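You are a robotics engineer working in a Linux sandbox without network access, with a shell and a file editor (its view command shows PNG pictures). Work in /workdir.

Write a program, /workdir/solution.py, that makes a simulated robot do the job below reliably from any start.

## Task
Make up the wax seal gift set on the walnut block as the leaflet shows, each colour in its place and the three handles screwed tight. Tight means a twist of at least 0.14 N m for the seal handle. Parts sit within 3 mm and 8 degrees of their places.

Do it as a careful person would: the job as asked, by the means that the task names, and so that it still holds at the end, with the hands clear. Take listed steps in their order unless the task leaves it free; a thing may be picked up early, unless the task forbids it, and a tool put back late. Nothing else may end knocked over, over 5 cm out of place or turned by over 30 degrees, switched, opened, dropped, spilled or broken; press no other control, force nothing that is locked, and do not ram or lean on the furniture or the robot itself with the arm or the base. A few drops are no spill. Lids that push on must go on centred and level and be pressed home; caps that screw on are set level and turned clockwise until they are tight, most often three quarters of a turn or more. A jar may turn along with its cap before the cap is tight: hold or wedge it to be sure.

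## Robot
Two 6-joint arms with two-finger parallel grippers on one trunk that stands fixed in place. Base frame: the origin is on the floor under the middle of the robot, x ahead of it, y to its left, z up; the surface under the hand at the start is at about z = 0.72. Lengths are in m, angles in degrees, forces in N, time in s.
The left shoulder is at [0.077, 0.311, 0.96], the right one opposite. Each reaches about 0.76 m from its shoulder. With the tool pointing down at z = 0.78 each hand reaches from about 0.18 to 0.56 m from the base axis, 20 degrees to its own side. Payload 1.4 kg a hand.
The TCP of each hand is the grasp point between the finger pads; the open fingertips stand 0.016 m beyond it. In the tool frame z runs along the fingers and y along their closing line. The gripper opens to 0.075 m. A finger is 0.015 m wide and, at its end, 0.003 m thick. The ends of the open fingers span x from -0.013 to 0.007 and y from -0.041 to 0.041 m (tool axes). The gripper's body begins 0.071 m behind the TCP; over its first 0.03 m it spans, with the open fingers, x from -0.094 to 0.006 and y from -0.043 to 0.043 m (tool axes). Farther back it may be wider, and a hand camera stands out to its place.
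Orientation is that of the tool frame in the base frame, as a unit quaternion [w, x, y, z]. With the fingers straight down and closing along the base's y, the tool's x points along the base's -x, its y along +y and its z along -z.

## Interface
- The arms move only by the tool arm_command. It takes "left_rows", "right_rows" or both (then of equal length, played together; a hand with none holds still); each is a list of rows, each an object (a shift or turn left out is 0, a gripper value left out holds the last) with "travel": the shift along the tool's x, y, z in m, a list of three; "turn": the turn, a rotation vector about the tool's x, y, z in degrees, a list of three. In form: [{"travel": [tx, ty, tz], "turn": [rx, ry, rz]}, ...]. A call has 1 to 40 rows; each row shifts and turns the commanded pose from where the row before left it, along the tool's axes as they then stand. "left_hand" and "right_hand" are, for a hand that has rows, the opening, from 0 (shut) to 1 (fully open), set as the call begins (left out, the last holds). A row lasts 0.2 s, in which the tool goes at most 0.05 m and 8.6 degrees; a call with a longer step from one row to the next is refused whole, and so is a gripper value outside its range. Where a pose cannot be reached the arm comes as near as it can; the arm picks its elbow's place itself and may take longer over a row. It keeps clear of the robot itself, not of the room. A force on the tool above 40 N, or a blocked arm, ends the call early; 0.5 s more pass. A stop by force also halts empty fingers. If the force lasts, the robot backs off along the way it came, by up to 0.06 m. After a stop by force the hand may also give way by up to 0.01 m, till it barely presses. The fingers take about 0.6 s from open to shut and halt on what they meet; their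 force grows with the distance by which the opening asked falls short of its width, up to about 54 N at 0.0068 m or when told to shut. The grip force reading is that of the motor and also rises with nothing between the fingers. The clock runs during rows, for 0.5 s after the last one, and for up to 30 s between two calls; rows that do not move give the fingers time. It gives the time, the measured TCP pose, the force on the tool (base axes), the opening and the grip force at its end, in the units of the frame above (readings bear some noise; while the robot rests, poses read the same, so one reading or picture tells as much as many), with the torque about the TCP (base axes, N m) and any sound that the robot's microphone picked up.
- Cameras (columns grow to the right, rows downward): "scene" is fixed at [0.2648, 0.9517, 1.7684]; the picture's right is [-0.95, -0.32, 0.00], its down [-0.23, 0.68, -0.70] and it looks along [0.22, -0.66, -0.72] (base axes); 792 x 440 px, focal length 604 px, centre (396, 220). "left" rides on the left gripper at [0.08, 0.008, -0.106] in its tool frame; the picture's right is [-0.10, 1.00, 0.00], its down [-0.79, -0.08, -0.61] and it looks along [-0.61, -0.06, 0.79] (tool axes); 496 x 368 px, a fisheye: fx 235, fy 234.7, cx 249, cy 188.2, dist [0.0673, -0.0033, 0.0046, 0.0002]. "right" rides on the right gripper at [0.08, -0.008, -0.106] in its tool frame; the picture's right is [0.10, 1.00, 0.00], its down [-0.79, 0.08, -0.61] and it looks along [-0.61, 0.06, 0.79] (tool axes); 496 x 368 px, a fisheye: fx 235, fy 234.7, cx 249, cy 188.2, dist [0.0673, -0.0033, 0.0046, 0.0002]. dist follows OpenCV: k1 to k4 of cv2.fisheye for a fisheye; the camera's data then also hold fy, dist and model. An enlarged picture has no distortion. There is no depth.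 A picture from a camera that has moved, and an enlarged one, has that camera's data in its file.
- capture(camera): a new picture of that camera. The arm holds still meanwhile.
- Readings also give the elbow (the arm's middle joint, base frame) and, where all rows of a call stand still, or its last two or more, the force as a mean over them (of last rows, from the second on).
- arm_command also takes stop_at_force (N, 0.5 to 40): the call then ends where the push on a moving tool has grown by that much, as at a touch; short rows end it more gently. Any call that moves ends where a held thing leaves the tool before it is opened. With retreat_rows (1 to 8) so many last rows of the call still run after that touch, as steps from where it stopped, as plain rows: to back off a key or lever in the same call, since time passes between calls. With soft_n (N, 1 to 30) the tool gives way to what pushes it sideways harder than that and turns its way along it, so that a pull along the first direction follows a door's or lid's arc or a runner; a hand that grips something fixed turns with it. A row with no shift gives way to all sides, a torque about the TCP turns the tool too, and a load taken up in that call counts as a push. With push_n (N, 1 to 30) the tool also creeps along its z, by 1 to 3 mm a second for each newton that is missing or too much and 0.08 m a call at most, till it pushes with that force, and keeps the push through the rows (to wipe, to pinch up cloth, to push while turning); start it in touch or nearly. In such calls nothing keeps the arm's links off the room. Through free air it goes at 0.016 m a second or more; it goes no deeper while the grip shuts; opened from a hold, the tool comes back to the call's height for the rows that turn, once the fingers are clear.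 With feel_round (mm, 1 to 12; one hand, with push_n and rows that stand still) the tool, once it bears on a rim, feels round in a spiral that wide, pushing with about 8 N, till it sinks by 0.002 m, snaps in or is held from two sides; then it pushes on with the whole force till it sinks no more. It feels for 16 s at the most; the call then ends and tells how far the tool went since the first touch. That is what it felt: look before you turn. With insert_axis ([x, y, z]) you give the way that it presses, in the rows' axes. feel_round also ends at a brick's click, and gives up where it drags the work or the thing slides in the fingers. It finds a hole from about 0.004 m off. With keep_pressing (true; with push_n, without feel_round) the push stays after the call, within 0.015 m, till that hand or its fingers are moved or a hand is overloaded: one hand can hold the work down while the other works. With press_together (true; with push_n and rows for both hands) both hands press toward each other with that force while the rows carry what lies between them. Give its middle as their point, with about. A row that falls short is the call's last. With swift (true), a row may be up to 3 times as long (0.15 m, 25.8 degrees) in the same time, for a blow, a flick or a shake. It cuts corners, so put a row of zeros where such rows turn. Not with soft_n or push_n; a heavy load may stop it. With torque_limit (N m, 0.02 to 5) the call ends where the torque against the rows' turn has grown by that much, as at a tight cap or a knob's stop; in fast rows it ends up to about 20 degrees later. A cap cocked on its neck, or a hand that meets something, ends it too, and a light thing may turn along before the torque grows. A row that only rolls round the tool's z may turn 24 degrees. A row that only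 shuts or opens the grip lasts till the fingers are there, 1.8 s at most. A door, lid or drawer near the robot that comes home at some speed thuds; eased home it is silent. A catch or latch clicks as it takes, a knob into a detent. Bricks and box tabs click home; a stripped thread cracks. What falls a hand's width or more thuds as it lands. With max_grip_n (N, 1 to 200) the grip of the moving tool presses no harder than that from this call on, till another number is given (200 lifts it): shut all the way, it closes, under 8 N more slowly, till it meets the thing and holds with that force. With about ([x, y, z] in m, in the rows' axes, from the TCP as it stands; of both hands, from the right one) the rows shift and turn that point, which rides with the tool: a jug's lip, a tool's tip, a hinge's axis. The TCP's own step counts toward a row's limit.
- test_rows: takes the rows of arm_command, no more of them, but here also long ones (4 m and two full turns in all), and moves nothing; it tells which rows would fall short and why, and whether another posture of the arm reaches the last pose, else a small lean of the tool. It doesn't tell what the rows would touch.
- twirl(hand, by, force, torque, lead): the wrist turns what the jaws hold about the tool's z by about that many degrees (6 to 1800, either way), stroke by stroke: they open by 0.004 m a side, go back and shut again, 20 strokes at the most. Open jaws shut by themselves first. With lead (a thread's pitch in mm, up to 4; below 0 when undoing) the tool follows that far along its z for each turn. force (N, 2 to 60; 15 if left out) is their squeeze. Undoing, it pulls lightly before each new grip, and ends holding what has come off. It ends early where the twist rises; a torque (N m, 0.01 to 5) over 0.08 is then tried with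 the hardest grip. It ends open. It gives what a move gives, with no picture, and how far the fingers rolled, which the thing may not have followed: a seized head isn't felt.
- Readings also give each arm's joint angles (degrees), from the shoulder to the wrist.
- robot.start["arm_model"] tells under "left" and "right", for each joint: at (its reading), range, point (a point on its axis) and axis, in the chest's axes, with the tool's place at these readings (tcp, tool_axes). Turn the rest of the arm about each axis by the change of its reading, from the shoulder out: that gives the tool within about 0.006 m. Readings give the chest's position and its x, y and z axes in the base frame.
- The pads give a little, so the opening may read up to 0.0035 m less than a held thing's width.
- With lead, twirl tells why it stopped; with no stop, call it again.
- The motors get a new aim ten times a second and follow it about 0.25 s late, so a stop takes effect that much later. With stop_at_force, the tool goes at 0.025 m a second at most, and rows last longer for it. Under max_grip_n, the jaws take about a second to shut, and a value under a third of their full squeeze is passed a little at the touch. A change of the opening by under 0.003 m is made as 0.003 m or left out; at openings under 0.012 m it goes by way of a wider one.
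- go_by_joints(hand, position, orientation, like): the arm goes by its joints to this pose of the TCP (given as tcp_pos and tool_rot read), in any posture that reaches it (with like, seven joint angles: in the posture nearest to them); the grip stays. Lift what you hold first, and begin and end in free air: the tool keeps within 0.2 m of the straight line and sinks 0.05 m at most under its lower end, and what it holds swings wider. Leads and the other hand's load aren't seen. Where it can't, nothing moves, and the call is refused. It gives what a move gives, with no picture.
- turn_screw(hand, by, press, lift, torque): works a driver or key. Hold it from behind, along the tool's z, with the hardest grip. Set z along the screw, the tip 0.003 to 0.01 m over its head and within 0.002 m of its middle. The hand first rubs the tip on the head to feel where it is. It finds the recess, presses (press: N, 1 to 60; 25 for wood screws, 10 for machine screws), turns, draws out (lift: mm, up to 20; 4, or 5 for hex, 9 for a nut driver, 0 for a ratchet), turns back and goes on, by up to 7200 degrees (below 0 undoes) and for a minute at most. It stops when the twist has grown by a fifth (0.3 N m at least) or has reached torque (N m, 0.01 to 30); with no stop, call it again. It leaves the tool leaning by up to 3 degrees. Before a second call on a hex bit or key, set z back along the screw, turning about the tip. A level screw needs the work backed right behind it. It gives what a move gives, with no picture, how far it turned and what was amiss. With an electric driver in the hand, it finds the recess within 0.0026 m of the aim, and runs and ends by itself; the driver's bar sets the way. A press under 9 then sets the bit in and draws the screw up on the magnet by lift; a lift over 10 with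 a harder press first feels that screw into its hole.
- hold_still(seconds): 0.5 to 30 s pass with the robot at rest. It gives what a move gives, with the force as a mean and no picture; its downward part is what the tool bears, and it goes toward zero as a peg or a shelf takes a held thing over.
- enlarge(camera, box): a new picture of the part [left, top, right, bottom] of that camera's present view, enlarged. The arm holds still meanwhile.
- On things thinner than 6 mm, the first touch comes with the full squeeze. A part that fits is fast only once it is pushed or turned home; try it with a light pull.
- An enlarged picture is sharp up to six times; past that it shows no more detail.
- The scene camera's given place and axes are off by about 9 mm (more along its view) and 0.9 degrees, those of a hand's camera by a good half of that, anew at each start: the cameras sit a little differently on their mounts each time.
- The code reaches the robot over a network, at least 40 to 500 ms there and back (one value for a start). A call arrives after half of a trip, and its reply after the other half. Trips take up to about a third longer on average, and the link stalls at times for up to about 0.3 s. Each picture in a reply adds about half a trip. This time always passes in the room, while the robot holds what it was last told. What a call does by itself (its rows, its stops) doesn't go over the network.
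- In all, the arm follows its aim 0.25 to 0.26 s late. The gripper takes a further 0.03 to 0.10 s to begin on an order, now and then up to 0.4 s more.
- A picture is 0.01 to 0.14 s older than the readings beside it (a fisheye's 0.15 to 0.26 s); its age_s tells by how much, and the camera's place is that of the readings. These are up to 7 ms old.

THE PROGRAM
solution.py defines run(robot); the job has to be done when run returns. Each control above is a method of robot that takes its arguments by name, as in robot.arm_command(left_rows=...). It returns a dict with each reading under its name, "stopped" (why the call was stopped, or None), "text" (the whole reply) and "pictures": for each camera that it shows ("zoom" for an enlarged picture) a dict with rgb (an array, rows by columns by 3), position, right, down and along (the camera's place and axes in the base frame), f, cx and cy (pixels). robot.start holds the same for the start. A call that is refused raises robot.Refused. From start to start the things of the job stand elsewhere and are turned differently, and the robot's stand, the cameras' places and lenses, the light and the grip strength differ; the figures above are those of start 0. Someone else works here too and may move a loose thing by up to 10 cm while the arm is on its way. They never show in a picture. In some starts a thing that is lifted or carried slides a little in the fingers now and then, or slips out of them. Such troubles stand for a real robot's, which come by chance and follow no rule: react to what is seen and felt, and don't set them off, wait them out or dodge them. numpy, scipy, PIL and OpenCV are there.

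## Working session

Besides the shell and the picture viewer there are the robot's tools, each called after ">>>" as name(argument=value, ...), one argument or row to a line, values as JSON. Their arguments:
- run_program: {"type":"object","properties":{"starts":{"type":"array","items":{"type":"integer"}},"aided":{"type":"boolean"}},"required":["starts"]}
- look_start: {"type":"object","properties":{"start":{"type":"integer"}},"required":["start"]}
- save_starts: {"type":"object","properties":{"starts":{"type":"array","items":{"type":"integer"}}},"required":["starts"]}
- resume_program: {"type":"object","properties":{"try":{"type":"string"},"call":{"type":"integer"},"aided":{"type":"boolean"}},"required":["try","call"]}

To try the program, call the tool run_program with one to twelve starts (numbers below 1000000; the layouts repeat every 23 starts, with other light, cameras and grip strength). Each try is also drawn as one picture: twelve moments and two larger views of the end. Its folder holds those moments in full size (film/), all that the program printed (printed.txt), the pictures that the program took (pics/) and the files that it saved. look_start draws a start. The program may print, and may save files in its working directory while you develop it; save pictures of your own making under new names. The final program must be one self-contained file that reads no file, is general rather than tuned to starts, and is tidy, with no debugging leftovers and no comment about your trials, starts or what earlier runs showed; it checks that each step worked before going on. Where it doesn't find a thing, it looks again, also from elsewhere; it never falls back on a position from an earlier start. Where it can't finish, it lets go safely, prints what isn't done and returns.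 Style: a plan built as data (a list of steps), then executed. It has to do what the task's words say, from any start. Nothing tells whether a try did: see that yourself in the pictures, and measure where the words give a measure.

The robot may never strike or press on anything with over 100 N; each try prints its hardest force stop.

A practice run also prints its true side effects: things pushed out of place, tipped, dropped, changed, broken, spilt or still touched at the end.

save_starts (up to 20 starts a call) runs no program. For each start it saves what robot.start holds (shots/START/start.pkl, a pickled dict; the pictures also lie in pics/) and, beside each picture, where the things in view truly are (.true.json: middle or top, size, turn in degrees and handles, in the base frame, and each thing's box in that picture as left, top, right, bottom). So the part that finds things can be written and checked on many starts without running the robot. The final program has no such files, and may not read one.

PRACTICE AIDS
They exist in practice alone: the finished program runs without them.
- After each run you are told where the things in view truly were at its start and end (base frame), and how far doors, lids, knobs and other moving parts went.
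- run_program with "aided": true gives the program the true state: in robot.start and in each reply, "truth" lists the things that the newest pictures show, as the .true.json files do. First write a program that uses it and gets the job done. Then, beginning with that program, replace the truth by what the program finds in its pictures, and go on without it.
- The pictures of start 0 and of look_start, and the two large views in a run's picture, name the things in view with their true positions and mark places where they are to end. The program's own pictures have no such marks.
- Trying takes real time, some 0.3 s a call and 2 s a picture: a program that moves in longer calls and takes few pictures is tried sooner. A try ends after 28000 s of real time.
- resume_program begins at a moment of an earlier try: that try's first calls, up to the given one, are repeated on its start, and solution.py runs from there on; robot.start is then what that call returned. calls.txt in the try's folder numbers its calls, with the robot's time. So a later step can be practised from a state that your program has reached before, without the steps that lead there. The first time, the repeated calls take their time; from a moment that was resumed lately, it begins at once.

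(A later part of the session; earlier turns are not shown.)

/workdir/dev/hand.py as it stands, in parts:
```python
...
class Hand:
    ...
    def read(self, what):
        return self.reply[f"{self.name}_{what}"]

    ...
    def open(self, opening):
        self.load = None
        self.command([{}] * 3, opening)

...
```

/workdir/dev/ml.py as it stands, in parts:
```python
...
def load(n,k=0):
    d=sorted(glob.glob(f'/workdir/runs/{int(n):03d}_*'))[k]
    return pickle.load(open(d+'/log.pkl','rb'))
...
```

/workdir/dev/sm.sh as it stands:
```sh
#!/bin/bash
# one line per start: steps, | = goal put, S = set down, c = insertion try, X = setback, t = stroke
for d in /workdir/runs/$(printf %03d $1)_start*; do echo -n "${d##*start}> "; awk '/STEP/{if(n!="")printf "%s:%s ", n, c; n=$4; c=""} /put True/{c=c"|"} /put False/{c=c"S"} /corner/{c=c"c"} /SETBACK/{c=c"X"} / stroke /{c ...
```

>>> run_program(
  starts=[0,2,3,5,6,7,8,9,10,11],
  aided=true,
)

```text
start 0: the program ran to its end; ended at 1793 s after 930 calls; force stops 0; side effects: none; picture: runs/025_start0/film.png
truly, at the start (base frame, m): square seal die middle [0.613, -0.254, 0.741], turned 72.0 degrees; hexagonal seal die middle [0.413, -0.155, 0.741], turned 159.0 degrees; triangular seal die middle [0.627, -0.07, 0.741], turned -99.0 degrees; sealing wax stick middle [0.577, 0.241, 0.736], turned 92.0 degrees; sealing wax stick middle [0.608, 0.33, 0.736], turned 32.0 degrees; sealing wax stick middle [0.516, 0.423, 0.726], turned -143.0 degrees; sealing wax stick middle [0.456, 0.225, 0.736], turned -112.0 degrees; tea light middle [0.399, 0.154, 0.737], turned -70.0 degrees; seal handle middle [0.459, -0.295, 0.741], turned -10.0 degrees; seal handle middle [0.646, -0.311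, 0.736], turned 4.0 degrees; seal handle middle [0.503, -0.213, 0.743], turned -177.0 degrees; walnut gift block middle [0.515, 0.025, 0.738], turned -90.0 degrees; seal set kit board middle [0.515, 0.025, 0.732], turned -90.0 degrees
truly, at the end (base frame, m): square seal die middle [0.553, -0.015, 0.753], turned 87.0 degrees; hexagonal seal die middle [0.553, -0.075, 0.753], turned 85.0 degrees; triangular seal die middle [0.49, -0.015, 0.753], turned -92.0 degrees; sealing wax stick middle [0.517, 0.13, 0.748], turned 90.0 degrees; sealing wax stick middle [0.517, 0.1, 0.748], turned 90.0 degrees; sealing wax stick middle [0.517, 0.069, 0.748], turned -90.0 degrees; sealing wax stick middle [0.517, 0.04, 0.748], turned -90.0 degrees; tea light middle [0.481, -0.074, 0.749], turned -64.0 degrees; seal handle middle [0.553, -0.015, 0.795], turned 167.0 degrees; seal handle middle [0.553, -0.075, 0.795], turned -170.0 degrees; seal handle middle [0.485, -0.015, 0.795], turned 163.0 degrees; round stamp middle [0.46, -0.67, 0.736], turned -90.0 degrees; folded blue t-shirt middle [0.29, -0.747, 0.751], turned -89.0 degrees; folded blue t-shirt middle [0.294, -0.754, 0.73], turned -91.0 degrees

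start 2: the program ran to its end; ended at 1679 s after 980 calls; force stops 0; side effects: none; picture: runs/025_start2/film.png
truly, at the start (base frame, m): square seal die middle [0.562, -0.317, 0.732], turned 47.0 degrees; hexagonal seal die middle [0.378, 0.039, 0.732], turned 120.0 degrees; triangular seal die middle [0.404, -0.108, 0.741], turned -34.0 degrees; sealing wax stick middle [0.571, 0.436, 0.736], turned -179.0 degrees; sealing wax stick middle [0.522, 0.311, 0.736], turned -4.0 degrees; sealing wax stick middle [0.633, 0.368, 0.736], turned 178.0 degrees; sealing wax stick middle [0.595, 0.267, 0.736], turned 59.0 degrees; tea light middle [0.453, 0.321, 0.737], turned 14.0 degrees; seal handle middle [0.662, -0.19, 0.735], turned 126.0 degrees; seal handle middle [0.648, -0.296, 0.738], turned -75.0 degrees; seal handle middle [0.441, -0.217, 0.741], turned -113.0 degrees; folded blue t-shirt middle [0.29, -0.697, 0.751], turned -89.0 degrees; round stamp middle [0.46, -0.62, 0.736], turned -90.0 degrees; folded blue t-shirt middle [0.294, -0.704, 0.73], turned -91.0 degrees
truly, at the end (base frame, m): square seal die middle [0.553, 0.035, 0.753], turned 87.0 degrees; hexagonal seal die middle [0.553, -0.025, 0.753], turned 25.0 degrees; triangular seal die middle [0.49, 0.035, 0.753], turned -92.0 degrees; sealing wax stick middle [0.518, 0.179, 0.748], turned 90.0 degrees; sealing wax stick middle [0.517, 0.15, 0.748], turned -90.0 degrees; sealing wax stick middle [0.517, 0.12, 0.748], turned -90.0 degrees; sealing wax stick middle [0.516, 0.09, 0.748], turned 90.0 degrees; tea light middle [0.48, -0.024, 0.749], turned -126.0 degrees; seal handle middle [0.553, 0.035, 0.795], turned 120.0 degrees; seal handle middle [0.553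, -0.025, 0.795], turned -113.0 degrees; seal handle middle [0.485, 0.035, 0.795], turned -78.0 degrees; round stamp middle [0.46, -0.62, 0.736], turned -90.0 degrees; folded blue t-shirt middle [0.29, -0.697, 0.751], turned -89.0 degrees; folded blue t-shirt middle [0.294, -0.704, 0.73], turned -91.0 degrees
Setback on the way to the blue stick in slot 3: the fingers have missed the blue stick
Setback on the way to the blue stick in slot 3: the fingers have missed the blue stick

start 3: the program ran to its end; ended at 1544 s after 725 calls; force stops 0; side effects: none; picture: runs/025_start3/film.png
truly, at the start (base frame, m): square seal die middle [0.618, -0.188, 0.741], turned -130.0 degrees; hexagonal seal die middle [0.601, -0.094, 0.741], turned 22.0 degrees; triangular seal die middle [0.368, -0.106, 0.727], turned 95.0 degrees; sealing wax stick middle [0.469, 0.367, 0.736], turned -108.0 degrees; sealing wax stick middle [0.43, 0.508, 0.734], turned -180.0 degrees; sealing wax stick middle [0.384, 0.171, 0.726], turned 4.0 degrees; sealing wax stick middle [0.583, 0.437, 0.736], turned -166.0 degrees; tea light middle [0.561, 0.337, 0.737], turned 34.0 degrees; seal handle middle [0.394, -0.239, 0.739], turned -143.0 degrees; seal handle middle [0.48, -0.11, 0.741], turned -91.0 degrees; seal handle middle [0.66, 0.041, 0.734], turned -43.0 degrees; round stamp middle [0.46, -0.57, 0.736], turned -90.0 degrees; folded blue t-shirt middle [0.29, -0.647, 0.751], turned -89.0 degrees; folded blue t-shirt middle [0.294, -0.654, 0.73], turned -91.0 degrees; walnut gift block middle [0.515, 0.125, 0.738], turned -90.0 degrees; seal set kit board middle [0.515, 0.125, 0.732], turned -90.0 degrees
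truly, at the end (base frame, m): square seal die middle [0.348, 0.009, 0.732], turned 153.0 degrees; hexagonal seal die middle [0.553, 0.025, 0.753], turned 30.0 degrees; triangular seal die middle [0.489, 0.085, 0.753], turned -90.0 degrees; sealing wax stick middle [0.516, 0.23, 0.748], turned -90.0 degrees; sealing wax stick middle [0.516, 0.199, 0.748], turned 90.0 degrees; sealing wax stick middle [0.516, 0.17, 0.748], turned -90.0 degrees; sealing wax stick middle [0.517, 0.139, 0.748], turned 90.0 degrees; tea light middle [0.48, 0.026, 0.749], turned -41.0 degrees; seal handle middle [0.348, 0.009, 0.778], turned -19.0 degrees; seal handle middle [0.48, -0.11, 0.741], turned -91.0 degrees; seal handle middle [0.671, -0.113, 0.732], turned -124.0 degrees; walnut gift block middle [0.516, 0.125, 0.738], turned -90.0 degrees; seal set kit board middle [0.515, 0.125, 0.732], turned -90.0 degrees
Setback on the way to the teal handle tight on the square die: the teal handle does not show on its die
Setback on the way to the teal handle tight on the square die: not in place: square die
Setback on the way to the square die in the square pocket: the fingers have missed the square die
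Setback on the way to the square die in the square pocket: the square die does not come to lie handily
Setback on the way to the square die in the square pocket: there is no way to grip the square die
dev limit on setbacks

start 5: the program ran to its end; ended at 1473 s after 867 calls; force stops 0; side effects: none; picture: runs/025_start5/film.png
truly, at the start (base frame, m): square seal die middle [0.628, -0.286, 0.741], turned -38.0 degrees; hexagonal seal die middle [0.614, -0.364, 0.741], turned -111.0 degrees; triangular seal die middle [0.509, -0.332, 0.741], turned 164.0 degrees; sealing wax stick middle [0.46, 0.315, 0.727], turned -84.0 degrees; sealing wax stick middle [0.594, 0.301, 0.735], turned -53.0 degrees; sealing wax stick middle [0.426, 0.079, 0.736], turned -87.0 degrees; sealing wax stick middle [0.492, 0.213, 0.736], turned -29.0 degrees; tea light middle [0.376, 0.186, 0.728], turned -57.0 degrees; seal handle middle [0.602, -0.296, 0.741], turned -161.0 degrees; seal handle middle [0.389, -0.306, 0.738], turned 119.0 degrees; seal handle middle [0.464, -0.417, 0.741], turned -104.0 degrees; folded blue t-shirt middle [0.29, -0.847, 0.751], turned -89.0 degrees; round stamp middle [0.46, -0.77, 0.736], turned -90.0 degrees; folded blue t-shirt middle [0.294, -0.854, 0.73], turned -91.0 degrees; embossing roller carrier plate middle [0.66, 0.715, 0.865], slid to 0.0 (shut 0.0, open 0.25)
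truly, at the end (base frame, m): square seal die middle [0.552, -0.114, 0.753], turned -3.0 degrees; hexagonal seal die middle [0.552, -0.174, 0.753], turned -155.0 degrees; triangular seal die middle [0.481, -0.118, 0.753], turned 148.0 degrees; sealing wax stick middle [0.516, 0.031, 0.748], turned -91.0 degrees; sealing wax stick middle [0.515, 0.001, 0.748], turned -90.0 degrees; sealing wax stick middle [0.515, -0.028, 0.748], turned -90.0 degrees; sealing wax stick middle [0.516, -0.059, 0.748], turned -90.0 degrees; tea light middle [0.48, -0.171, 0.749], turned -171.0 degrees; seal handle middle [0.552, -0.114, 0.795], turned 22.0 degrees; seal handle middle [0.552, -0.174, 0.795], turned -147.0 degrees; seal handle middle [0.484, -0.114, 0.795], turned -110.0 degrees; round stamp middle [0.46, -0.77, 0.736], turned -90.0 degrees
truly, parts that move: embossing roller carrier plate slides from 0 (shut) to 250 (open) mm: 0 at the start, 0 to 0 on the way, 0 at the end

start 6: the program ran to its end; ended at 1917 s after 1043 calls; force stops 0; side effects: none; picture: runs/025_start6/film.png
truly, at the start (base frame, m): square seal die middle [0.513, -0.353, 0.739], turned -141.0 degrees; hexagonal seal die middle [0.596, -0.356, 0.738], turned -116.0 degrees; triangular seal die middle [0.656, -0.207, 0.727], turned -77.0 degrees; sealing wax stick middle [0.625, 0.2, 0.736], turned 172.0 degrees; sealing wax stick middle [0.506, 0.247, 0.736], turned 10.0 degrees; sealing wax stick middle [0.379, 0.382, 0.727], turned 161.0 degrees; sealing wax stick middle [0.563, 0.359, 0.736], turned -124.0 degrees; tea light middle [0.58, 0.215, 0.737], turned 88.0 degrees; seal handle middle [0.394, -0.238, 0.739], turned -115.0 degrees; seal handle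 middle [0.507, -0.274, 0.741], turned 15.0 degrees; seal handle middle [0.537, -0.174, 0.745], turned -159.0 degrees; folded blue t-shirt middle [0.29, -0.747, 0.751], turned -89.0 degrees; round stamp middle [0.46, -0.67, 0.736], turned -90.0 degrees; folded blue t-shirt middle [0.294, -0.754, 0.73], turned -91.0 degrees; embossing roller carrier plate middle [0.66, 0.815, 0.865], slid to 0.0 (shut 0.0, open 0.25)
truly, at the end (base frame, m): square seal die middle [0.552, -0.014, 0.753], turned -3.0 degrees; hexagonal seal die middle [0.552, -0.074, 0.753], turned -95.0 degrees; triangular seal die middle [0.489, -0.014, 0.753], turned -92.0 degrees; sealing wax stick middle [0.517, 0.131, 0.748], turned -90.0 degrees; sealing wax stick middle [0.517, 0.1, 0.748], turned 90.0 degrees; sealing wax stick middle [0.517, 0.07, 0.748], turned 90.0 degrees; sealing wax stick middle [0.517, 0.041, 0.748], turned -90.0 degrees; tea light middle [0.48, -0.073, 0.749], turned 71.0 degrees; seal handle middle [0.552, -0.014, 0.795], turned -168.0 degrees; seal handle middle [0.552, -0.074, 0.795], turned -104.0 degrees; seal handle middle [0.484, -0.014, 0.795], turned -25.0 degrees; round stamp middle [0.46, -0.67, 0.736], turned -90.0 degrees; folded blue t-shirt middle [0.29, -0.747, 0.751], turned -89.0 degrees; folded blue t-shirt middle [0.294, -0.754, 0.73], turned -91.0 degrees
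truly, parts that move: embossing roller carrier plate slides from 0 (shut) to 250 (open) mm: 0 at the start, 0 to 0 on the way, 0 at the end
Setback on the way to the hexagonal die in the hexagonal pocket: the fingers have missed the hexagonal die
Setback on the way to the pink handle tight on the hexagonal die: the pink handle has slipped
Setback on the way to the yellow handle tight on the triangular die: the yellow handle has slipped

start 7: the program ran to its end; ended at 1428 s after 814 calls; force stops 0; side effects: none; picture: runs/025_start7/film.png
truly, at the start (base frame, m): square seal die middle [0.388, -0.412, 0.732], turned 141.0 degrees; hexagonal seal die middle [0.514, -0.41, 0.737], turned -96.0 degrees; triangular seal die middle [0.442, -0.383, 0.741], turned 69.0 degrees; sealing wax stick middle [0.436, 0.245, 0.736], turned 50.0 degrees; sealing wax stick middle [0.378, 0.114, 0.726], turned 1.0 degrees; sealing wax stick middle [0.447, 0.354, 0.735], turned 36.0 degrees; sealing wax stick middle [0.396, -0.032, 0.736], turned 150.0 degrees; tea light middle [0.603, 0.331, 0.737], turned 147.0 degrees; seal handle middle [0.638, -0.282, 0.738], turned 88.0 degrees; seal handle middle [0.645, -0.118, 0.736], turned 19.0 degrees; seal handle middle [0.561, -0.452, 0.732], turned -160.0 degrees; folded blue t-shirt middle [0.29, -0.797, 0.751], turned -89.0 degrees; folded blue t-shirt middle [0.294, -0.804, 0.73], turned -91.0 degrees; round stamp middle [0.46, -0.72, 0.736], turned -90.0 degrees
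truly, at the end (base frame, m): square seal die middle [0.552, -0.064, 0.753], turned 87.0 degrees; hexagonal seal die middle [0.552, -0.124, 0.753], turned -35.0 degrees; triangular seal die middle [0.482, -0.059, 0.753], turned 30.0 degrees; sealing wax stick middle [0.516, 0.08, 0.748], turned 90.0 degrees; sealing wax stick middle [0.517, 0.05, 0.748], turned -90.0 degrees; sealing wax stick middle [0.517, 0.02, 0.748], turned 90.0 degrees; sealing wax stick middle [0.517, -0.009, 0.748], turned -90.0 degrees; tea light middle [0.481, -0.123, 0.749], turned 113.0 degrees; seal handle middle [0.552, -0.064, 0.795], turned 152.0 degrees; seal handle middle [0.552, -0.124, 0.795], turned 161.0 degrees; seal handle middle [0.292, -0.259, 0.732], turned -160.0 degrees; walnut gift block middle [0.516, -0.024, 0.738], turned -90.0 degrees; seal set kit board middle [0.515, -0.025, 0.732], turned -90.0 degrees
Setback on the way to the red stick in slot 1: the red stick has slipped
Setback on the way to the red stick in slot 1: the red stick has slipped
Setback on the way to the green stick in slot 2: the green stick has slipped
Setback on the way to the square die in the square pocket: the fingers have missed the square die
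Setback on the way to the yellow handle tight on the triangular die: the yellow handle has slipped
dev limit on setbacks

start 8: the program ran to its end; ended at 1569 s after 915 calls; force stops 0; side effects: none; picture: runs/025_start8/film.png
truly, at the start (base frame, m): square seal die middle [0.423, -0.366, 0.732], turned 38.0 degrees; hexagonal seal die middle [0.648, -0.039, 0.737], turned 97.0 degrees; triangular seal die middle [0.628, 0.113, 0.741], turned -83.0 degrees; sealing wax stick middle [0.418, 0.303, 0.736], turned 85.0 degrees; sealing wax stick middle [0.513, 0.272, 0.736], turned -176.0 degrees; sealing wax stick middle [0.5, 0.367, 0.736], turned 134.0 degrees; sealing wax stick middle [0.375, 0.395, 0.727], turned 163.0 degrees; tea light middle [0.604, 0.264, 0.737], turned -147.0 degrees; seal handle middle [0.419, -0.274, 0.741], turned -138.0 degrees; seal handle middle [0.43, -0.22, 0.741], turned -111.0 degrees; seal handle middle [0.529, -0.27, 0.743], turned -154.0 degrees; walnut gift block middle [0.515, 0.025, 0.738], turned -90.0 degrees; seal set kit board middle [0.515, 0.025, 0.732], turned -90.0 degrees
truly, at the end (base frame, m): square seal die middle [0.552, -0.014, 0.753], turned 177.0 degrees; hexagonal seal die middle [0.552, -0.074, 0.753], turned 147.0 degrees; triangular seal die middle [0.489, -0.014, 0.753], turned -92.0 degrees; sealing wax stick middle [0.517, 0.131, 0.748], turned 90.0 degrees; sealing wax stick middle [0.516, 0.101, 0.748], turned -90.0 degrees; sealing wax stick middle [0.517, 0.071, 0.748], turned 90.0 degrees; sealing wax stick middle [0.517, 0.041, 0.748], turned 90.0 degrees; tea light middle [0.481, -0.073, 0.749], turned 159.0 degrees; seal handle middle [0.552,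 -0.014, 0.795], turned 112.0 degrees; seal handle middle [0.552, -0.074, 0.795], turned -129.0 degrees; seal handle middle [0.484, -0.014, 0.795], turned -81.0 degrees; round stamp middle [0.46, -0.67, 0.736], turned -90.0 degrees; folded blue t-shirt middle [0.29, -0.747, 0.751], turned -89.0 degrees; folded blue t-shirt middle [0.294, -0.754, 0.73], turned -91.0 degrees
Setback on the way to the pink handle tight on the hexagonal die: the pink handle has slipped

start 9: the program ran to its end; ended at 2067 s after 1178 calls; force stops 0; side effects: none; picture: runs/025_start9/film.png
truly, at the start (base frame, m): square seal die middle [0.613, -0.263, 0.741], turned 133.0 degrees; hexagonal seal die middle [0.428, -0.148, 0.741], turned -24.0 degrees; triangular seal die middle [0.371, 0.122, 0.732], turned 66.0 degrees; sealing wax stick middle [0.53, 0.33, 0.736], turned -92.0 degrees; sealing wax stick middle [0.382, 0.199, 0.734], turned 32.0 degrees; sealing wax stick middle [0.375, 0.401, 0.726], turned 40.0 degrees; sealing wax stick middle [0.467, 0.392, 0.736], turned 145.0 degrees; tea light middle [0.56, 0.375, 0.737], turned -84.0 degrees; seal handle middle [0.503, -0.245, 0.743], turned -175.0 degrees; seal handle middle [0.488, -0.156, 0.741], turned -23.0 degrees; seal handle middle [0.737, -0.053, 0.732], turned 7.0 degrees; walnut gift block middle [0.515, 0.025, 0.738], turned -90.0 degrees; seal set kit board middle [0.515, 0.025, 0.732], turned -90.0 degrees; folded blue t-shirt middle [0.29, -0.747, 0.751], turned -89.0 degrees; round stamp middle [0.46, -0.67, 0.736], turned -90.0 degrees; folded blue t-shirt middle [0.294, -0.754, 0.73], turned -91.0 degrees
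truly, at the end (base frame, m): square seal die middle [0.552, -0.016, 0.753], turned 177.0 degrees; hexagonal seal die middle [0.548, -0.081, 0.757], turned -38.0 degrees; triangular seal die middle [0.481, -0.02, 0.753], turned 150.0 degrees; sealing wax stick middle [0.516, 0.129, 0.748], turned -90.0 degrees; sealing wax stick middle [0.516, 0.099, 0.748], turned 90.0 degrees; sealing wax stick middle [0.517, 0.069, 0.748], turned 90.0 degrees; sealing wax stick middle [0.517, 0.039, 0.748], turned 90.0 degrees; tea light middle [0.48, -0.075, 0.749], turned -107.0 degrees; seal handle middle [0.552, -0.016, 0.795], turned -116.0 degrees; seal handle middle [0.52, -0.117, 0.758], turned -40.0 degrees; seal handle middle [0.737, -0.053, 0.732], turned 7.0 degrees; walnut gift block middle [0.516, 0.024, 0.738], turned -90.0 degrees; seal set kit board middle [0.515, 0.025, 0.732], turned -90.0 degrees; seal set leaflet middle [0.799, 0.26, 0.853], turned -102.0 degrees
truly, parts that move: embossing roller carrier plate slides from 0 (shut) to 250 (open) mm: 0 at the start, 0 to 0 on the way, 0 at the end
Setback on the way to the pink handle tight on the hexagonal die: the pink handle does not show on its die
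Setback on the way to the pink handle tight on the hexagonal die: not in place: hexagonal die
Setback on the way to the hexagonal die in the hexagonal pocket: the hexagonal die was not found
Setback on the way to the hexagonal die in the hexagonal pocket: the hexagonal die was not found
Setback on the way to the hexagonal die in the hexagonal pocket: the hexagonal die was not found
dev limit on setbacks

start 10: the program ran to its end; ended at 1083 s after 572 calls; force stops 0; side effects: none; picture: runs/025_start10/film.png
truly, at the start (base frame, m): square seal die middle [0.397, -0.039, 0.741], turned 130.0 degrees; hexagonal seal die middle [0.378, -0.215, 0.732], turned 137.0 degrees; triangular seal die middle [0.447, -0.245, 0.741], turned -139.0 degrees; sealing wax stick middle [0.465, 0.415, 0.736], turned -85.0 degrees; sealing wax stick middle [0.494, 0.328, 0.736], turned -104.0 degrees; sealing wax stick middle [0.381, 0.345, 0.734], turned 67.0 degrees; sealing wax stick middle [0.375, 0.219, 0.734], turned -105.0 degrees; tea light middle [0.507, 0.493, 0.737], turned -117.0 degrees; seal handle middle [0.588, -0.309, 0.732], turned 123.0 degrees; seal handle middle [0.714, -0.033, 0.732], turned -99.0 degrees; seal handle middle [0.387, 0.081, 0.736], turned 143.0 degrees; folded blue t-shirt middle [0.29, -0.647, 0.751], turned -89.0 degrees; folded blue t-shirt middle [0.294, -0.654, 0.73], turned -91.0 degrees; round stamp middle [0.46, -0.57, 0.736], turned -90.0 degrees; walnut gift block middle [0.515, 0.125, 0.738], turned -90.0 degrees; seal set kit board middle [0.515, 0.125, 0.732], turned -90.0 degrees
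truly, at the end (base frame, m): square seal die middle [0.552, 0.085, 0.753], turned 177.0 degrees; hexagonal seal die middle [0.552, 0.025, 0.753], turned 89.0 degrees; triangular seal die middle [0.482, 0.081, 0.753], turned 150.0 degrees; sealing wax stick middle [0.516, 0.229, 0.748], turned -90.0 degrees; sealing wax stick middle [0.516, 0.2, 0.748], turned -90.0 degrees; sealing wax stick middle [0.517, 0.17, 0.748], turned 90.0 degrees; sealing wax stick middle [0.517, 0.14, 0.748], turned -91.0 degrees; tea light middle [0.479, 0.026, 0.749], turned 177.0 degrees; seal handle middle [0.552, 0.085, 0.795], turned 116.0 degrees; seal handle middle [0.768, -0.05, 0.732], turned 133.0 degrees; seal handle middle [0.387, 0.081, 0.736], turned 143.0 degrees; walnut gift block middle [0.516, 0.125, 0.738], turned -90.0 degrees; seal set kit board middle [0.515, 0.125, 0.732], turned -90.0 degrees; forme leaflet middle [0.921, -0.135, 0.853], turned 90.0 degrees
Setback on the way to the pink handle tight on the hexagonal die: the right arm was stopped: stopped in row 1 (right hand): the held thing left the tool; the commanded pose is now the measured one
Setback on the way to the pink handle tight on the hexagonal die: the fingers have missed the pink handle
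Setback on the way to the pink handle tight on the hexagonal die: there is no way to grip the pink handle
Setback on the way to the pink handle tight on the hexagonal die: there is no way to grip the pink handle
Setback on the way to the pink handle tight on the hexagonal die: there is no way to grip the pink handle
dev limit on setbacks

start 11: the program ran to its end; ended at 1998 s after 1134 calls; force stops 0; side effects: none; picture: runs/025_start11/film.png
truly, at the start (base frame, m): square seal die middle [0.459, 0.029, 0.741], turned 2.0 degrees; hexagonal seal die middle [0.511, -0.04, 0.741], turned 149.0 degrees; triangular seal die middle [0.431, 0.129, 0.737], turned -119.0 degrees; sealing wax stick middle [0.426, 0.361, 0.726], turned 154.0 degrees; sealing wax stick middle [0.547, 0.32, 0.736], turned 79.0 degrees; sealing wax stick middle [0.559, 0.513, 0.734], turned -1.0 degrees; sealing wax stick middle [0.644, 0.502, 0.735], turned -139.0 degrees; tea light middle [0.504, 0.504, 0.734], turned 125.0 degrees; seal handle middle [0.562, -0.168, 0.741], turned 9.0 degrees; seal handle middle [0.427, -0.268, 0.732], turned -129.0 degrees; seal handle middle [0.73, -0.101, 0.732], turned 48.0 degrees; walnut gift block middle [0.565, 0.125, 0.738], turned -90.0 degrees; folded blue t-shirt middle [0.34, -0.647, 0.751], turned -89.0 degrees; seal set kit board middle [0.565, 0.125, 0.732], turned -90.0 degrees; folded blue t-shirt middle [0.344, -0.654, 0.73], turned -91.0 degrees; round stamp middle [0.51, -0.57, 0.736], turned -90.0 degrees
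truly, at the end (base frame, m): square seal die middle [0.603, 0.084, 0.753], turned 87.0 degrees; hexagonal seal die middle [0.603, 0.024, 0.753], turned 145.0 degrees; triangular seal die middle [0.54, 0.083, 0.753], turned -92.0 degrees; sealing wax stick middle [0.568, 0.228, 0.748], turned -90.0 degrees; sealing wax stick middle [0.568, 0.198, 0.748], turned 90.0 degrees; sealing wax stick middle [0.568, 0.168, 0.748], turned -90.0 degrees; sealing wax stick middle [0.568, 0.139, 0.748], turned -90.0 degrees; tea light middle [0.531, 0.026, 0.749], turned -20.0 degrees; seal handle middle [0.603, 0.084, 0.795], turned -159.0 degrees; seal handle middle [0.603, 0.024, 0.795], turned 67.0 degrees; seal handle middle [0.535, 0.084, 0.795], turned 138.0 degrees; folded blue t-shirt middle [0.34, -0.647, 0.751], turned -89.0 degrees; folded blue t-shirt middle [0.344, -0.654, 0.73], turned -91.0 degrees; round stamp middle [0.51, -0.57, 0.736], turned -90.0 degrees
Setback on the way to the purple stick in slot 4: not in place: purple stick
```

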